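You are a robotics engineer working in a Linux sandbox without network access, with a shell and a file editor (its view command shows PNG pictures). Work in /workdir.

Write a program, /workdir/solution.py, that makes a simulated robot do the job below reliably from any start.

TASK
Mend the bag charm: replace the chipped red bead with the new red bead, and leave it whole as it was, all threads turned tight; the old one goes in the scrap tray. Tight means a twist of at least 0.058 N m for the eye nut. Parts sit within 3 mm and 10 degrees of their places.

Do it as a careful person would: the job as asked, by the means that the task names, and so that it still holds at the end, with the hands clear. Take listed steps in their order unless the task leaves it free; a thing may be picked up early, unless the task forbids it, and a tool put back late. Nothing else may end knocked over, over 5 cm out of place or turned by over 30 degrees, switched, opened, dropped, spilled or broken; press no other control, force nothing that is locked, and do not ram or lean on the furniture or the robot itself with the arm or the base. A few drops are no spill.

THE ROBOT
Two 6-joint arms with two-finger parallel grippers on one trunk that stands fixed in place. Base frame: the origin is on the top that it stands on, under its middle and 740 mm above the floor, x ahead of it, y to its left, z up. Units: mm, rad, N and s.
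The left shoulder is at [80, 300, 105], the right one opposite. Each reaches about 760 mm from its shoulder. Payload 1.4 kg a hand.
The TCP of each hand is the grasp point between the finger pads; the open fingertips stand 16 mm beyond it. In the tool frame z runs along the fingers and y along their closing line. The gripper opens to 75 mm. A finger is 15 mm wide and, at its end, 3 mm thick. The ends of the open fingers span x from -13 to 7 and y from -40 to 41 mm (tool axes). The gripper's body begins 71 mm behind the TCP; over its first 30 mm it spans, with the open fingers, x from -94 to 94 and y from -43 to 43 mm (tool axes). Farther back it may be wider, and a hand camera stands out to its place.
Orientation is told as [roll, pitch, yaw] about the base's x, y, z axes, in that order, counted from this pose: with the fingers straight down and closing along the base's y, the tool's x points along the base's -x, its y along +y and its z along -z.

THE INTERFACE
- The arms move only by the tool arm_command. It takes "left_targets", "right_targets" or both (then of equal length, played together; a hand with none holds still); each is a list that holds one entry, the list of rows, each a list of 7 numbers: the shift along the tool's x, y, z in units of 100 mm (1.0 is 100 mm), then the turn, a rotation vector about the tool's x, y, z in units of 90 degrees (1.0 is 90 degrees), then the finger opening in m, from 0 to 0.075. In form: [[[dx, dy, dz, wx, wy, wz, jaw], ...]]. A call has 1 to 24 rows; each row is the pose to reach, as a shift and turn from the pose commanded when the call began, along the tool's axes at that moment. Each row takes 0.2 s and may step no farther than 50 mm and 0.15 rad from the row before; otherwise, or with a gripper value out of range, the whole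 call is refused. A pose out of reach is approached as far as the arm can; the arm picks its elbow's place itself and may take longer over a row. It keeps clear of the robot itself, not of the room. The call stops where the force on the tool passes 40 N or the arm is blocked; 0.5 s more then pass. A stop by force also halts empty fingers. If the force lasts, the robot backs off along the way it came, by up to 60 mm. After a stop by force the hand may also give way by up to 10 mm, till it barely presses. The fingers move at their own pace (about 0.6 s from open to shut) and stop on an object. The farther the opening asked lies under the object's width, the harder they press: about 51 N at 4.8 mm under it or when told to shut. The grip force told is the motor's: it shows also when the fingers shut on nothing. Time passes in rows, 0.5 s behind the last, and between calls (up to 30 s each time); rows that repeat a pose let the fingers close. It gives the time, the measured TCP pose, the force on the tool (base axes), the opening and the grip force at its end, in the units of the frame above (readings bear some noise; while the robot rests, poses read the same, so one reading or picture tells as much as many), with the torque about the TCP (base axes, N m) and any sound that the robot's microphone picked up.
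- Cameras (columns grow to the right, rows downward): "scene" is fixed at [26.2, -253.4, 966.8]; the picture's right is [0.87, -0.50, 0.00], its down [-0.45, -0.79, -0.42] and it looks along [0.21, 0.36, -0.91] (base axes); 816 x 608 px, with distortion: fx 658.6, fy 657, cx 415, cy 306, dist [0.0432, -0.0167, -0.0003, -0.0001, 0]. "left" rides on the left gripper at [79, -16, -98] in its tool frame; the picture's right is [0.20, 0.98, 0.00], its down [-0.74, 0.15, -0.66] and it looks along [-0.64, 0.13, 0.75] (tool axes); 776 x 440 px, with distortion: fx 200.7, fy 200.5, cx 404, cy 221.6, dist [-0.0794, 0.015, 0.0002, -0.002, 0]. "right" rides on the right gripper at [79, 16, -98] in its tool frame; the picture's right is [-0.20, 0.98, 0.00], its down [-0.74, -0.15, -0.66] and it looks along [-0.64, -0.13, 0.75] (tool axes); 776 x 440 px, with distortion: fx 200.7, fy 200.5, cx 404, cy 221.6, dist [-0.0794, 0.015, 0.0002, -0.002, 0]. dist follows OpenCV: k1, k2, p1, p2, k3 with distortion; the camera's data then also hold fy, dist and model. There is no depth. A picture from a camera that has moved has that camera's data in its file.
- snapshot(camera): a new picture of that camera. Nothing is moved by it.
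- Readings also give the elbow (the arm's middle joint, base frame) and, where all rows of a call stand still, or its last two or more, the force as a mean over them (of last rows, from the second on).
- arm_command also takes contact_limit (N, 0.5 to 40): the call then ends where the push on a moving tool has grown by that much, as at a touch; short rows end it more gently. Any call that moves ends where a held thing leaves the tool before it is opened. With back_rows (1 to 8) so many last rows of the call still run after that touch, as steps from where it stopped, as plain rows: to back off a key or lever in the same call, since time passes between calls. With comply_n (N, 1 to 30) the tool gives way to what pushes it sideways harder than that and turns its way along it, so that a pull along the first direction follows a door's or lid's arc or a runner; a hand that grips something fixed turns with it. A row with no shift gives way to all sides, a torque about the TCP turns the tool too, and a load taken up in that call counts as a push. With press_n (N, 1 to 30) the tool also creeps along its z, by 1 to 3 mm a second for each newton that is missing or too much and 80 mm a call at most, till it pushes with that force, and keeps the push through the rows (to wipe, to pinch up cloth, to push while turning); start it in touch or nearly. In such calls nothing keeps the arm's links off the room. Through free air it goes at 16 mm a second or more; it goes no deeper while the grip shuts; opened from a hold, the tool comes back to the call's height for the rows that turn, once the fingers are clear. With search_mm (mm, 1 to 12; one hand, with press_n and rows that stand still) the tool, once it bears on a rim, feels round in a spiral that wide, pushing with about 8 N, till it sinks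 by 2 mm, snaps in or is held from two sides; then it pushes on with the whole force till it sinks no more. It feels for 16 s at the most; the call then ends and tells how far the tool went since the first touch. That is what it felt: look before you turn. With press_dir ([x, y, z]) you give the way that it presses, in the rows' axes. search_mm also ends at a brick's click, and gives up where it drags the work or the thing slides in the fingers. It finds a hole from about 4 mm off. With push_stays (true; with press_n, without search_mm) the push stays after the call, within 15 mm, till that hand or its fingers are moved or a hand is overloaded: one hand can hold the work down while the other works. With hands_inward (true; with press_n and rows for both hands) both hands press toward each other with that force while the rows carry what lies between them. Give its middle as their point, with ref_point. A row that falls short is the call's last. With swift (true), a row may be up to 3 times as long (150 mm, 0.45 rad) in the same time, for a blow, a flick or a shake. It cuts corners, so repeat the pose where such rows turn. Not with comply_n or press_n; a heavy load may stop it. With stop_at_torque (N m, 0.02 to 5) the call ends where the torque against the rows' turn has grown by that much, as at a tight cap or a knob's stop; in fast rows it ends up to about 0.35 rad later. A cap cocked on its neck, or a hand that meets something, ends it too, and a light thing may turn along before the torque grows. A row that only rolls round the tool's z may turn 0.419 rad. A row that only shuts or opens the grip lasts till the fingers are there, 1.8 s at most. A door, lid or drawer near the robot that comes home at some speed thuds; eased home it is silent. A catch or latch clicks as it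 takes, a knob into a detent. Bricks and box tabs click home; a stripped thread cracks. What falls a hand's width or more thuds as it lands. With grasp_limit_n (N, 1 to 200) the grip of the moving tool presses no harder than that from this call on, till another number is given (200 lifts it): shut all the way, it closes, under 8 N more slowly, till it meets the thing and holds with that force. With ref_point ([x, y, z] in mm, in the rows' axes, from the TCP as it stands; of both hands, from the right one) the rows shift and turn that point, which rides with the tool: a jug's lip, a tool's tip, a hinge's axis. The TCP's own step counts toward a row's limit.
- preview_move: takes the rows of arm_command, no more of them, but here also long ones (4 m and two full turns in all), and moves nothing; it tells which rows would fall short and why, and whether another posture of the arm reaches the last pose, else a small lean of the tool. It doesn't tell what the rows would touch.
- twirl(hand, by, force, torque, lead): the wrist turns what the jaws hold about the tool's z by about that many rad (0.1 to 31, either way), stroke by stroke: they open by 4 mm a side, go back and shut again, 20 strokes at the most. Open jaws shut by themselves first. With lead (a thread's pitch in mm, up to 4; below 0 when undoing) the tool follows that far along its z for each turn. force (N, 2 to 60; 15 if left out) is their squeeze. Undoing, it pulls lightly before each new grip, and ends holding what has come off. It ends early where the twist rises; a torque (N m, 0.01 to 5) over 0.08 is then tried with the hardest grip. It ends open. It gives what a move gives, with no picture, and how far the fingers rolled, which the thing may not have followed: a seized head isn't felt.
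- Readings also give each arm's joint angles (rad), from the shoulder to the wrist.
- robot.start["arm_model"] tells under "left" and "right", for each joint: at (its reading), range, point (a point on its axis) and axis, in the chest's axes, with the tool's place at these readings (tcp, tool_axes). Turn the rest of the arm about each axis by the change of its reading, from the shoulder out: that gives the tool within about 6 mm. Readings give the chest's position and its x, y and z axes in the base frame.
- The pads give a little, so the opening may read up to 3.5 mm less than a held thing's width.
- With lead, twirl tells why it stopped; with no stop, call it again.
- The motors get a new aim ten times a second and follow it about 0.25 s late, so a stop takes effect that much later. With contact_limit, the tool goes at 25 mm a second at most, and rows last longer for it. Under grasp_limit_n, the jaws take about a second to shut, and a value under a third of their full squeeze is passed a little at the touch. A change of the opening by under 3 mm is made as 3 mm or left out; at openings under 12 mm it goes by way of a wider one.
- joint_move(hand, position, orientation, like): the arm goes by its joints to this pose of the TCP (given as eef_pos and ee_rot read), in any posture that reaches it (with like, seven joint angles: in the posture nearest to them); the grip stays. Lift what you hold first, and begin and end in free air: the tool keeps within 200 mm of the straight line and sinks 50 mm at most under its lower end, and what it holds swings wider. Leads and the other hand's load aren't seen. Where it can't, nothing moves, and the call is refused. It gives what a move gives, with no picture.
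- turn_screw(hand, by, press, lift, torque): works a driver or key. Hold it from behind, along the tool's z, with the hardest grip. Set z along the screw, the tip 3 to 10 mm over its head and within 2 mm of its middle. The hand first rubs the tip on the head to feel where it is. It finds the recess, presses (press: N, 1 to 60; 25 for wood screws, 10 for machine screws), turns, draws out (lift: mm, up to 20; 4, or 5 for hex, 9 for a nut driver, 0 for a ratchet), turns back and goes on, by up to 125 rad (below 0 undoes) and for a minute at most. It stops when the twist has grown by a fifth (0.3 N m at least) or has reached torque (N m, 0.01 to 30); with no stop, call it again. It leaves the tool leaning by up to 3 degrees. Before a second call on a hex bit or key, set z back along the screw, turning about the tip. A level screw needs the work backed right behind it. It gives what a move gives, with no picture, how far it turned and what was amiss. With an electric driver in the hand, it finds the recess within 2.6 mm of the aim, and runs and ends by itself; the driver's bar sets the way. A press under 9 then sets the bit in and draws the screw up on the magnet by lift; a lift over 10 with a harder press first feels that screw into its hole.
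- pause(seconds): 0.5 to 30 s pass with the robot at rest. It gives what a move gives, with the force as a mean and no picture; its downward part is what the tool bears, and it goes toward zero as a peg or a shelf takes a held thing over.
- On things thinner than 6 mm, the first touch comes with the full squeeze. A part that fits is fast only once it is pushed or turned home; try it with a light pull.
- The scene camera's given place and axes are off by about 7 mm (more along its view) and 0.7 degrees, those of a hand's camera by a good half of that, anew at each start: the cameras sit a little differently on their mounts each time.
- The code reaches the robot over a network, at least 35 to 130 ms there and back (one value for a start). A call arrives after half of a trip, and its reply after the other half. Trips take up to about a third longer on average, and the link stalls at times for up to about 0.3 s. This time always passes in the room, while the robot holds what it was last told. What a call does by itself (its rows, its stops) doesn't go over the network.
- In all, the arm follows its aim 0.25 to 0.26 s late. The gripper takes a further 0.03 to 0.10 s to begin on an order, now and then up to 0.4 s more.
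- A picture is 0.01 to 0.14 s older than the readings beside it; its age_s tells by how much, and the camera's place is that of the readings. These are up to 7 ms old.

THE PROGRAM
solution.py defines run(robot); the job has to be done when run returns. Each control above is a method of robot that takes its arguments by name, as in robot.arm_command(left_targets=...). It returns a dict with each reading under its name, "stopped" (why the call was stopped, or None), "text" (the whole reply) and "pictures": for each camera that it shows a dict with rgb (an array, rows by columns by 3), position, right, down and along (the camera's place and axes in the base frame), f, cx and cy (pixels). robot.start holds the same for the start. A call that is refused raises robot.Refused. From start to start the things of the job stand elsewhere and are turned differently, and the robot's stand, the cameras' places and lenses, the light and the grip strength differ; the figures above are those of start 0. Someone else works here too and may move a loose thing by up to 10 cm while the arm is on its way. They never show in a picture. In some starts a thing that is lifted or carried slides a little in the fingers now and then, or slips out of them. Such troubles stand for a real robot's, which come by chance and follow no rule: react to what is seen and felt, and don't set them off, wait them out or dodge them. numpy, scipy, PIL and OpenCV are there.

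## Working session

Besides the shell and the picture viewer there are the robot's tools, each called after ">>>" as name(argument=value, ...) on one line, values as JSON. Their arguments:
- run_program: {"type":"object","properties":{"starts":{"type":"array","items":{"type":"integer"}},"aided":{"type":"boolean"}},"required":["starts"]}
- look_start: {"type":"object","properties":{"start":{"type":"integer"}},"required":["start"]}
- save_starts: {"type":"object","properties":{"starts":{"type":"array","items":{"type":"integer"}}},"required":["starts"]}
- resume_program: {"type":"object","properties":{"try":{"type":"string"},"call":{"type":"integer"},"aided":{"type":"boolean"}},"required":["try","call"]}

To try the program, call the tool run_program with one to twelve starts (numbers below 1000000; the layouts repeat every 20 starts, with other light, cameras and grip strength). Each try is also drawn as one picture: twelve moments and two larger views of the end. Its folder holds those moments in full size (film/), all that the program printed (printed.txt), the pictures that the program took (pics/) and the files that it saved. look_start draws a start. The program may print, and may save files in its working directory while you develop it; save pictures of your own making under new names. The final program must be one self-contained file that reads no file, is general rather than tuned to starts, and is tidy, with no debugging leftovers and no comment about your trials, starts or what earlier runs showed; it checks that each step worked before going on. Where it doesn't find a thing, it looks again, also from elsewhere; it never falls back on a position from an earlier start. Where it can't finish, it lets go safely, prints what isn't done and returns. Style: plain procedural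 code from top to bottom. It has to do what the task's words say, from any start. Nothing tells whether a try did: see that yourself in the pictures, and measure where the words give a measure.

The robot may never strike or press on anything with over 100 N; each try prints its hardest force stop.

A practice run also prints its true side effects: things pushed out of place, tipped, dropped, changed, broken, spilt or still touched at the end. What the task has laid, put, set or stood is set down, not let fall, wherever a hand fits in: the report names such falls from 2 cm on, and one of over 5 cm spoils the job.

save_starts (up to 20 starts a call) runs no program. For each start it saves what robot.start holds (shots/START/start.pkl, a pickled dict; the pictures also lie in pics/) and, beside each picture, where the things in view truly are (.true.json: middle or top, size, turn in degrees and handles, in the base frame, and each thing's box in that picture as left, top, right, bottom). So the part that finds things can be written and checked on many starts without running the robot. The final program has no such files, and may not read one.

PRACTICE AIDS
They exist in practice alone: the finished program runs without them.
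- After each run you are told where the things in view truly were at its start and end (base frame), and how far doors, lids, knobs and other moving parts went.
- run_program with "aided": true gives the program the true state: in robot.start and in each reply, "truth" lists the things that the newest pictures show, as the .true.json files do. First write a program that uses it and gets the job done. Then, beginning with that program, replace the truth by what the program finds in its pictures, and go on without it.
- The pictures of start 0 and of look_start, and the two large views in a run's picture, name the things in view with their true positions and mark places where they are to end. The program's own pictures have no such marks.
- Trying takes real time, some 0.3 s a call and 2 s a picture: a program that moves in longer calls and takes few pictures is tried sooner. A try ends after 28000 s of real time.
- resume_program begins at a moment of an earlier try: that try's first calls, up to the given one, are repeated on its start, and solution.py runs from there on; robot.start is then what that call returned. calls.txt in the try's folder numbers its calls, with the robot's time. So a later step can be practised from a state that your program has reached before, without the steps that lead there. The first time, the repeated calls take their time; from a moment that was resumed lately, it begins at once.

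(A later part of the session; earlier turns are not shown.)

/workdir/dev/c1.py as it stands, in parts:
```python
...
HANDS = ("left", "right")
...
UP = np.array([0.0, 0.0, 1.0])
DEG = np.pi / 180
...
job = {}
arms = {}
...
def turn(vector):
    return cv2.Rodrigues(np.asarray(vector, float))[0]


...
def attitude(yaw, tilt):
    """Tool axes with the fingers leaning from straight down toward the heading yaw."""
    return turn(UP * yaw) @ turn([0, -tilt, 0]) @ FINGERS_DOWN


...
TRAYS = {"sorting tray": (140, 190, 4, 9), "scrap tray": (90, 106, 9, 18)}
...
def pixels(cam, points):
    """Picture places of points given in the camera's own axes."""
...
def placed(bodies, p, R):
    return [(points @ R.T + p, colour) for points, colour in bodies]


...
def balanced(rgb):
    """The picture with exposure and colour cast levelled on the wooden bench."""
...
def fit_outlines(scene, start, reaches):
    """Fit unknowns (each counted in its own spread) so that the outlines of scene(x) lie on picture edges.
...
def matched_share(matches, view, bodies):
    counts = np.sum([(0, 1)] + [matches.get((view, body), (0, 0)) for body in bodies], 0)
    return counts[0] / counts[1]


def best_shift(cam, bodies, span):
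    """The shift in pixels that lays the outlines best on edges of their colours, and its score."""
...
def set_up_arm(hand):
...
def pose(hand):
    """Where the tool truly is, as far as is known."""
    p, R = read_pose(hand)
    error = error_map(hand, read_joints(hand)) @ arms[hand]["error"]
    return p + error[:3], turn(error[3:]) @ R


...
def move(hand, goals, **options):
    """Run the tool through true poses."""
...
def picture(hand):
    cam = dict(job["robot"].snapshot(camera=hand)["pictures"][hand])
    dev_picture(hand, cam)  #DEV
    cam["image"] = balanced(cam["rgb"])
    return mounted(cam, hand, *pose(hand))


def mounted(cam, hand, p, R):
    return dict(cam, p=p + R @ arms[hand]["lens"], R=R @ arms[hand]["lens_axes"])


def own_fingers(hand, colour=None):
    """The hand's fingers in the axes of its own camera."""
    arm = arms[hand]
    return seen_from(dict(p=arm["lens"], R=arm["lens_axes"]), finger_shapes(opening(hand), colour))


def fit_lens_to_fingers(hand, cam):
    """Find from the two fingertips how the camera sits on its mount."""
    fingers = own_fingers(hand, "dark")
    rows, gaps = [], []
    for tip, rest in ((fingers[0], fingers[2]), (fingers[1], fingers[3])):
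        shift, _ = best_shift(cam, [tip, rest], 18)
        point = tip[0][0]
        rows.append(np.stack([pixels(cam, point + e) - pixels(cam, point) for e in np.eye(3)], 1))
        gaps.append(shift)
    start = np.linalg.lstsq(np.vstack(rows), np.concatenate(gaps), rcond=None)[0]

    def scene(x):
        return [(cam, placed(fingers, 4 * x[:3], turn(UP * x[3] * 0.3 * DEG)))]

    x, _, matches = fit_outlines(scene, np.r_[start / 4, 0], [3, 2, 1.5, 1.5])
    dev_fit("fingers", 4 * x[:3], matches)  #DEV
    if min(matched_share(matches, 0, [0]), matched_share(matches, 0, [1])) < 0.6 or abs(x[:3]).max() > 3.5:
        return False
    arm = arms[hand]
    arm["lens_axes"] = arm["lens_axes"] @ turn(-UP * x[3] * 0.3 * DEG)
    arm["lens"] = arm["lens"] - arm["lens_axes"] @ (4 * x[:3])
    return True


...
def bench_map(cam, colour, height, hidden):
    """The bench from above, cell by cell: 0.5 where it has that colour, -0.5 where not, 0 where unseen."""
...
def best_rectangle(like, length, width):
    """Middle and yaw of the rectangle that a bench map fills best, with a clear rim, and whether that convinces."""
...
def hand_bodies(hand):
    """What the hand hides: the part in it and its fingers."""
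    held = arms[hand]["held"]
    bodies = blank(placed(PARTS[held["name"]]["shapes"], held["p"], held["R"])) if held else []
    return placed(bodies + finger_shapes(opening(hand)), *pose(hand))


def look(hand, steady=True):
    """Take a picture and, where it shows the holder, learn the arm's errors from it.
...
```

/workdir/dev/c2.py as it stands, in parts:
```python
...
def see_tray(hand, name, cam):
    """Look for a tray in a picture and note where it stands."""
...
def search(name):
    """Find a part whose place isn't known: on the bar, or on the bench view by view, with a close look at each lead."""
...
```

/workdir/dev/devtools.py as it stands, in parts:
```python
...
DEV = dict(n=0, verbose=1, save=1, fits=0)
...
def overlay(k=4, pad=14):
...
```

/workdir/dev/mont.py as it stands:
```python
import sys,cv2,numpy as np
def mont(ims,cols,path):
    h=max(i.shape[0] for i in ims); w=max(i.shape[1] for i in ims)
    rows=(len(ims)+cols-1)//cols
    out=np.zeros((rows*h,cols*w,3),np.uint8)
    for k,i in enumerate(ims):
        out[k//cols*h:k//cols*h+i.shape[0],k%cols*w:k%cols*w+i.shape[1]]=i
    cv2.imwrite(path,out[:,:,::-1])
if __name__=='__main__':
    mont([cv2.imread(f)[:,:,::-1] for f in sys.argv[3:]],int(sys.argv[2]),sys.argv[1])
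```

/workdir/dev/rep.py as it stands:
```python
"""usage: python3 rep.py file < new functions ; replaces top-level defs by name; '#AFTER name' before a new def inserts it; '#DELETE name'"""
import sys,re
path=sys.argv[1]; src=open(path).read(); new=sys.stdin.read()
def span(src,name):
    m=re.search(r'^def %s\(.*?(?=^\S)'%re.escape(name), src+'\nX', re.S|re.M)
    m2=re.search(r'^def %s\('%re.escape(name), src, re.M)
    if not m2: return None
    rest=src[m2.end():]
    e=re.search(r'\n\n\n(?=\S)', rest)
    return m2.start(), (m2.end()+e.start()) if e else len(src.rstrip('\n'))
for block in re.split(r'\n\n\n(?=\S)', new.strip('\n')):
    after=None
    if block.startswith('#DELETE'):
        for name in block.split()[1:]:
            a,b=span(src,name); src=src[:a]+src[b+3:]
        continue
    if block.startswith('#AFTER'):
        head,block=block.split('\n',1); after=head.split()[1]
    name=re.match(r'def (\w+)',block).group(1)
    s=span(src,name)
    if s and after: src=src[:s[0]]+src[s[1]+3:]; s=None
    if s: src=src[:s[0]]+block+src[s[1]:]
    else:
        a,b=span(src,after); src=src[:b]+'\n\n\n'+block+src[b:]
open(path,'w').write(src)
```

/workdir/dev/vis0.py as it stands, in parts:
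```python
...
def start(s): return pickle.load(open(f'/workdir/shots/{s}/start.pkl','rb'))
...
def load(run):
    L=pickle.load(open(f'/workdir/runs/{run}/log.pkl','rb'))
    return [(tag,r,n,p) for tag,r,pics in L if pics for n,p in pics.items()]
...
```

>>> save_starts(starts=[260,261,262,263,264,265,266,267,268,269,270,271,272,273,274,275,276,277,278,279])

```text
shots/260: start.pkl, pics/000_scene.true.json, pics/000_right.true.json, pics/000_left.true.json
shots/261: start.pkl, pics/000_scene.true.json, pics/000_right.true.json, pics/000_left.true.json
shots/262: start.pkl, pics/000_scene.true.json, pics/000_right.true.json, pics/000_left.true.json
shots/263: start.pkl, pics/000_scene.true.json, pics/000_right.true.json, pics/000_left.true.json
shots/264: start.pkl, pics/000_scene.true.json, pics/000_right.true.json, pics/000_left.true.json
shots/265: start.pkl, pics/000_scene.true.json, pics/000_right.true.json, pics/000_left.true.json
shots/266: start.pkl, pics/000_scene.true.json, pics/000_right.true.json, pics/000_left.true.json
shots/267: start.pkl, pics/000_scene.true.json, pics/000_right.true.json, pics/000_left.true.json
shots/268: start.pkl, pics/000_scene.true.json, pics/000_right.true.json, pics/000_left.true.json
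shots/269: start.pkl, pics/000_scene.true.json, pics/000_right.true.json, pics/000_left.true.json
shots/270: start.pkl, pics/000_scene.true.json, pics/000_right.true.json, pics/000_left.true.json
shots/271: start.pkl, pics/000_scene.true.json, pics/000_right.true.json, pics/000_left.true.json
shots/272: start.pkl, pics/000_scene.true.json, pics/000_right.true.json, pics/000_left.true.json
shots/273: start.pkl, pics/000_scene.true.json, pics/000_right.true.json, pics/000_left.true.json
shots/274: start.pkl, pics/000_scene.true.json, pics/000_right.true.json, pics/000_left.true.json
shots/275: start.pkl, pics/000_scene.true.json, pics/000_right.true.json, pics/000_left.true.json
shots/276: start.pkl, pics/000_scene.true.json, pics/000_right.true.json, pics/000_left.true.json
shots/277: start.pkl, pics/000_scene.true.json, pics/000_right.true.json, pics/000_left.true.json
shots/278: start.pkl, pics/000_scene.true.json, pics/000_right.true.json, pics/000_left.true.json
shots/279: start.pkl, pics/000_scene.true.json, pics/000_right.true.json, pics/000_left.true.json
```

```bash
cd /workdir/dev && sed -i 's/shift, _ = best_shift(cam, \[tip, rest\], 18)/shift, _ = best_shift(cam, [tip, rest], 26)/; s/or abs(x\[:3\]).max() > 3.5:/or abs(x[:3]).max() > 6.5:/' c1.py && cat > ev5.py <<'EOF'
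import sys,glob,os,json
exec(open('/workdir/dev/lg.py').read())
rec=[]
def say(*a): pass
def dev_fit(tag,x,m): rec.append((tag,np.array(x),m))
out=[]
for d in sorted(glob.glob('/workdir/shots/*'),key=lambda s:int(s.split('/')[-1])):
    st=pickle.load(open(d+'/start.pkl','rb')); job.clear(); job.update({'reading':st,'trays':{},'loose':{},'threaded':["chipped bead","spacer","cream bead","eye nut"]})
    for h in HANDS: set_up_arm(h)
    for h in HANDS:
        cam=dict(st['pictures'][h]); cam['image']=balanced(cam['rgb']); cam=mounted(cam,h,*pose(h))
        rec.clear(); ok=fit_lens_to_fingers(h,cam); _,x,m=rec[-1]
        sh=min(matched_share(m,0,[0]),matched_share(m,0,[1]))
        out.append((d.split('/')[-1],h,ok,x,sh,cam['rgb'].reshape(-1,3).mean(0)))
A=np.array([np.r_[o[3],o[4]] for o in out]); print(len(A),A.mean(0),A.std(0),abs(A).max(0))
for o in out:
    if not o[2] or o[4]<0.72 or abs(o[3]).max()>11: print(o)
M=np.array([o[5] for o in out]); print(M.min(0),M.max(0))
EOF
python3 ev5.py
```

```text
200 [-0.55  0.51 -0.81  0.9 ] [2.63 2.51 4.81 0.07] [ 8.32  7.49 17.58  0.98]
('2', 'right', True, array([ 0.16,  1.49, 11.56]), np.float64(0.7692307692307693), array([170.96, 152.14, 126.85]))
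('11', 'left', True, array([ -0.21,  -1.43, -14.89]), np.float64(0.9743589743589743), array([118.73, 107.16,  94.45]))
('203', 'left', True, array([ 1.77,  1.51, 14.93]), np.float64(0.9583333333333334), array([188.67, 167.02, 140.26]))
('204', 'right', True, array([ -1.04,   5.7 , -12.18]), np.float64(0.9459459459459459), array([118.4 , 100.74,  79.75]))
('240', 'right', False, array([-2.77,  0.19,  2.83]), np.float64(0.5714285714285714), array([145.43, 127.75, 102.94]))
('255', 'left', True, array([ -0.93,   3.75, -17.58]), np.float64(0.9761904761904762), array([142.68, 125.52, 104.26]))
('255', 'right', True, array([-2.03,  3.37, -8.25]), np.float64(0.6857142857142857), array([157.1 , 131.82, 105.71]))
('260', 'right', False, array([-4.62,  1.94,  1.98]), np.float64(0.5128205128205128), array([157.08, 133.27, 105.48]))
('273', 'right', True, array([ -4.64,  -1.58, -14.2 ]), np.float64(0.9722222222222222), array([163.19, 137.87, 107.72]))
('274', 'right', True, array([-0.12, -2.44,  0.18]), np.float64(0.6451612903225806), array([126.36, 100.32,  75.31]))
[106.69  93.88  75.31] [189.6  176.17 146.47]
```

```bash
cd /workdir/dev && cat > v10.py <<'EOF'
exec(open('/workdir/dev/lg.py').read())
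def say(*a): pass
ims=[]
for s,h in (('240','right'),('260','right'),('274','right'),('255','right')):
    st=pickle.load(open(f'/workdir/shots/{s}/start.pkl','rb')); job.clear(); job.update({'reading':st})
    for k in HANDS: set_up_arm(k)
    cam=dict(st['pictures'][h]); cam['image']=balanced(cam['rgb']); cam=mounted(cam,h,*pose(h))
    fit_lens_to_fingers(h,cam); o=overlay(); ims.append(o[:230,:520] if o[:230].any() else o[-230:,:520])
cv2.imwrite('v.png',np.vstack([np.hstack(ims[:2]),np.hstack(ims[2:])])[:,:,::-1])
EOF
python3 v10.py
```

```text
(no output)
```

View /workdir/dev/v.png

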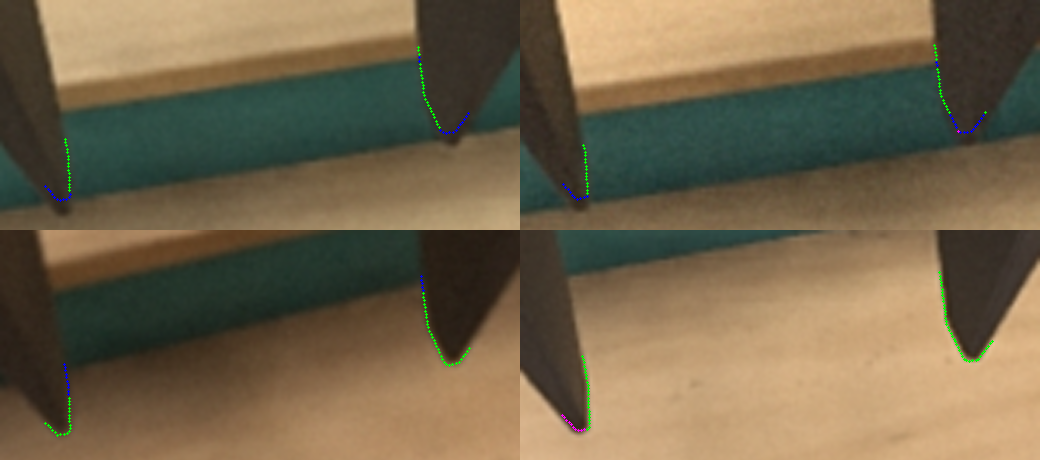

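```bash
cd /workdir/dev && python3 rep.py c1.py <<'EOF'
def fit_lens_to_fingers(hand, cam, least):
    """Find how the camera sits on its mount, if the picture bears out at least that share of each fingertip."""
    fingers = own_fingers(hand, "dark")
    rows, gaps = [], []
    for tip, rest in ((fingers[0], fingers[2]), (fingers[1], fingers[3])):
        shift, _ = best_shift(cam, [tip, rest], 26)
        point = tip[0][0]
        rows.append(np.stack([pixels(cam, point + e) - pixels(cam, point) for e in np.eye(3)], 1))
        gaps.append(shift)
    start = np.linalg.lstsq(np.vstack(rows), np.concatenate(gaps), rcond=None)[0]

    def scene(x):
        return [(cam, placed(fingers, 4 * x[:3], turn(UP * x[3] * 0.6 * DEG)))]

    x, _, matches = fit_outlines(scene, np.r_[start / 4, 0], [5, 4, 3, 2, 1.5, 1.5])
    dev_fit("fingers", np.r_[4 * x[:3], 0.6 * x[3]], matches)  #DEV
    if min(matched_share(matches, 0, [0]), matched_share(matches, 0, [1])) < least or abs(x[:3]).max() > 7:
        return False
    arm = arms[hand]
    arm["lens_axes"] = arm["lens_axes"] @ turn(-UP * x[3] * 0.6 * DEG)
    arm["lens"] = arm["lens"] - arm["lens_axes"] @ (4 * x[:3])
    return True
EOF
python3 rep.py c2.py <<'EOF'
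def survey():
    """Set up both cameras, and find the holder and the trays."""
    views = [(265, 270, 35), (230, 250, 50), (300, 300, 45), (240, 330, 20), (330, 250, 65),
             (200, 220, 35), (270, 220, 60), (210, 300, 30)]
    holder_known = False
    for hand, side, tray in zip(HANDS, (1, -1), TRAYS):
        lens_known = False
        job["hand at work"] = hand
        for count, (x, y, yaw) in enumerate(views):
            move(hand, [(np.array([x, side * y, 170.0]), attitude(-side * yaw * DEG, 14 * DEG))], rest=1)
            cam = picture(hand)
            lens_known = lens_known or fit_lens_to_fingers(hand, cam, 0.72 - 0.05 * count)
            if not lens_known:
                continue
            if not holder_known:
                like = bench_map(mounted(cam, hand, *pose(hand)), "teal", 7, hand_bodies(hand))
                job["holder"], job["holder yaw"], _ = best_rectangle(like, 80, 120)
            cam = look(hand)
            holder_known = holder_known or cam["fixed"]
            if cam["fixed"] and see_tray(hand, tray, cam):
                break
        else:
            raise RuntimeError(f"the charm's holder or the {tray} is not to be seen")
EOF
sed -i 's/fit_lens_to_fingers(h,cam)/fit_lens_to_fingers(h,cam,0.72)/; s/o\[4\]<0.72 or abs(o\[3\]).max()>11/o[4]<0.72/' ev5.py; python3 ev5.py
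```

```text
200 [-0.55  0.49 -0.82  0.02  0.91] [2.63 2.51 4.81 0.21 0.06] [ 8.3   7.49 17.59  0.67  0.98]
('260', 'right', False, array([-4.68,  0.98,  2.14,  0.25]), np.float64(0.6538461538461539), array([157.08, 133.27, 105.48]))
('274', 'right', False, array([-0.12, -2.44,  0.19, -0.06]), np.float64(0.6451612903225806), array([126.36, 100.32,  75.31]))
[106.69  93.88  75.31] [189.6  176.17 146.47]
```

```bash
cd /workdir/dev && sed -i 's/(200, 220, 35), (270, 220, 60), (210, 300, 30)\]/(215, 240, 35), (280, 240, 60), (225, 300, 30)]/' c2.py && cat > stats.py <<'EOF'
import re,glob,sys,numpy as np,collections
D=collections.defaultdict(list)
for pre in sys.argv[1:]:
  for f in sorted(glob.glob('/workdir/runs/%s*/say.txt'%pre)):
    s=f.split('/')[3].split('start')[1]; N=collections.Counter()
    for l in open(f):
        w=l.split('] ',1)[1] if '] ' in l else ''
        t=w.split()
        if not t: continue
        if t[0]=='LOOSE': D['LOOSE '+t[1]].append((float(t[-1]),s))
        if t[0]=='HELD': D['HELD '+t[1]].append((float(t[-2]),s))
        if t[0]=='SEATED': D['SEATED '+t[1]].append((float(t[-2]),s)); D['SEATED out '+t[1]].append((float(t[-1]),s))
        if t[0]=='CAND' and t[-1]=='True': D['CAND '+t[1]].append((float(t[-3]),s))
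        if t[0]=='NUT': D['NUT'].append((float(t[-1]),s))
        if t[0]=='RECT': D['RECT '+t[1]].append((round(float(t[2])/max(0.35,0.7*float(t[3])),2),s))
        if t[0]=='RISE': D['RISE'].append((float(t[-1]),s)); D['-RISE z'].append((-float(re.search(r'\[(.*)\]',w).group(1).split()[2]),s))
        if t[0]=='PUSH': N[t[1]]+=1
        if t[0]=='FIT' and t[1]=='look':
            a,b=map(int,re.search(r'\((\d+), (\d+)\)',w).groups()); ok=a>=40 and a/(b+1)>=0.6 and float(t[-1])>=0.35
            N['looks']+=1; N['fixed']+=ok
        if t[0]=='shut': D['w '+t[1]].append((float(re.search(r' w (\S+)',w).group(1)),s))
    if N['looks']>10: D['fixed share'].append((round(N['fixed']/N['looks'],2),s))
    for k in ('new','spacer','cream','eye'):
        if N[k]: D['-pushes '+k].append((-N[k],s))
for k in sorted(D):
    v=sorted(D[k]); print('%-18s n=%3d med %.2f low'%(k,len(v),np.median([a for a,_ in v])),' '.join('%.2f(%s)'%x for x in v[:6]))
EOF
python3 stats.py 024 027 035
```

```text
-RISE z            n=547 med -0.46 low -11.63(47) -11.60(88) -11.40(75) -11.19(56) -10.93(45) -10.73(77)
-pushes cream      n= 25 med -1.00 low -1.00(40) -1.00(45) -1.00(47) -1.00(56) -1.00(70) -1.00(71)
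-pushes eye        n= 25 med -1.00 low -1.00(40) -1.00(45) -1.00(47) -1.00(56) -1.00(70) -1.00(71)
-pushes new        n= 25 med -1.00 low -1.00(40) -1.00(45) -1.00(47) -1.00(56) -1.00(70) -1.00(71)
-pushes spacer     n= 25 med -1.00 low -2.00(75) -1.00(40) -1.00(45) -1.00(47) -1.00(56) -1.00(70)
CAND chipped       n=  1 med 0.80 low 0.80(47)
CAND cream         n=  4 med 0.84 low 0.75(45) 0.84(40) 0.84(80) 0.89(45)
CAND eye           n=  2 med 0.47 low 0.46(84) 0.48(71)
CAND new           n= 25 med 0.97 low 0.88(40) 0.90(83) 0.92(73) 0.94(47) 0.94(81) 0.94(86)
HELD chipped       n= 77 med 0.82 low 0.35(93) 0.36(81) 0.38(72) 0.38(78) 0.40(74) 0.41(70)
HELD cream         n=166 med 0.78 low 0.44(76) 0.47(70) 0.55(45) 0.55(88) 0.57(45) 0.59(89)
HELD eye           n=160 med 0.90 low 0.66(73) 0.68(76) 0.69(87) 0.70(75) 0.72(73) 0.72(88)
HELD new           n= 91 med 0.83 low 0.58(75) 0.62(71) 0.63(72) 0.65(72) 0.68(74) 0.69(75)
HELD spacer        n=160 med 0.92 low 0.68(89) 0.70(45) 0.71(78) 0.76(82) 0.76(87) 0.77(86)
LOOSE chipped      n= 50 med 0.70 low 0.00(47) 0.38(75) 0.52(72) 0.54(79) 0.54(82) 0.54(93)
LOOSE cream        n=106 med 0.83 low 0.00(45) 0.00(45) 0.00(79) 0.00(80) 0.00(89) 0.47(75)
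LOOSE eye          n=127 med 0.76 low 0.41(84) 0.49(71) 0.55(88) 0.57(76) 0.60(45) 0.60(70)
LOOSE new          n= 59 med 0.82 low 0.00(40) 0.00(45) 0.00(78) 0.00(80) 0.00(85) 0.61(93)
LOOSE spacer       n= 75 med 0.83 low 0.70(76) 0.70(78) 0.71(76) 0.71(78) 0.71(84) 0.72(56)
NUT                n=726 med 0.87 low 0.66(85) 0.68(40) 0.69(71) 0.69(86) 0.69(89) 0.70(78)
RECT 140           n=103 med 1.37 low 1.31(74) 1.31(86) 1.32(45) 1.32(71) 1.32(72) 1.32(76)
RECT 80            n= 26 med 1.00 low 0.87(40) 0.89(87) 0.89(88) 0.90(80) 0.91(47) 0.93(75)
RECT 90            n= 77 med 1.26 low 1.05(47) 1.06(40) 1.08(56) 1.09(87) 1.10(84) 1.11(45)
RISE               n=547 med 0.75 low 0.58(47) 0.59(45) 0.59(71) 0.59(81) 0.60(79) 0.61(40)
SEATED cream       n= 25 med 0.87 low 0.75(88) 0.76(47) 0.76(76) 0.77(83) 0.79(78) 0.80(77)
SEATED new         n= 25 med 0.95 low 0.89(72) 0.89(93) 0.91(81) 0.91(87) 0.92(71) 0.92(83)
SEATED out cream   n= 25 med 0.65 low 0.37(72) 0.53(80) 0.53(87) 0.53(89) 0.54(79) 0.54(81)
SEATED out new     n= 25 med 0.92 low 0.90(71) 0.90(79) 0.90(81) 0.90(93) 0.91(47) 0.91(56)
SEATED out spacer  n= 25 med 0.75 low 0.63(72) 0.71(87) 0.72(70) 0.72(71) 0.73(73) 0.73(77)
SEATED spacer      n= 25 med 0.75 low 0.57(40) 0.59(87) 0.61(73) 0.64(47) 0.64(89) 0.67(83)
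fixed share        n= 25 med 0.97 low 0.91(47) 0.93(45) 0.93(82) 0.94(70) 0.94(75) 0.95(80)
w chipped          n= 25 med 25.20 low 23.70(75) 23.80(45) 23.80(85) 23.90(40) 24.10(82) 24.60(47)
w cream            n= 52 med 18.30 low 17.90(72) 17.90(88) 18.00(76) 18.00(76) 18.10(86) 18.10(88)
w eye              n=650 med 2.80 low 2.50(76) 2.50(78) 2.50(87) 2.60(45) 2.60(45) 2.60(45)
w new              n= 25 med 24.40 low 23.60(40) 23.70(81) 23.70(86) 23.80(45) 23.80(71) 23.80(75)
w spacer           n= 50 med 15.50 low 15.10(76) 15.10(76) 15.20(40) 15.20(84) 15.30(78) 15.30(78)
```

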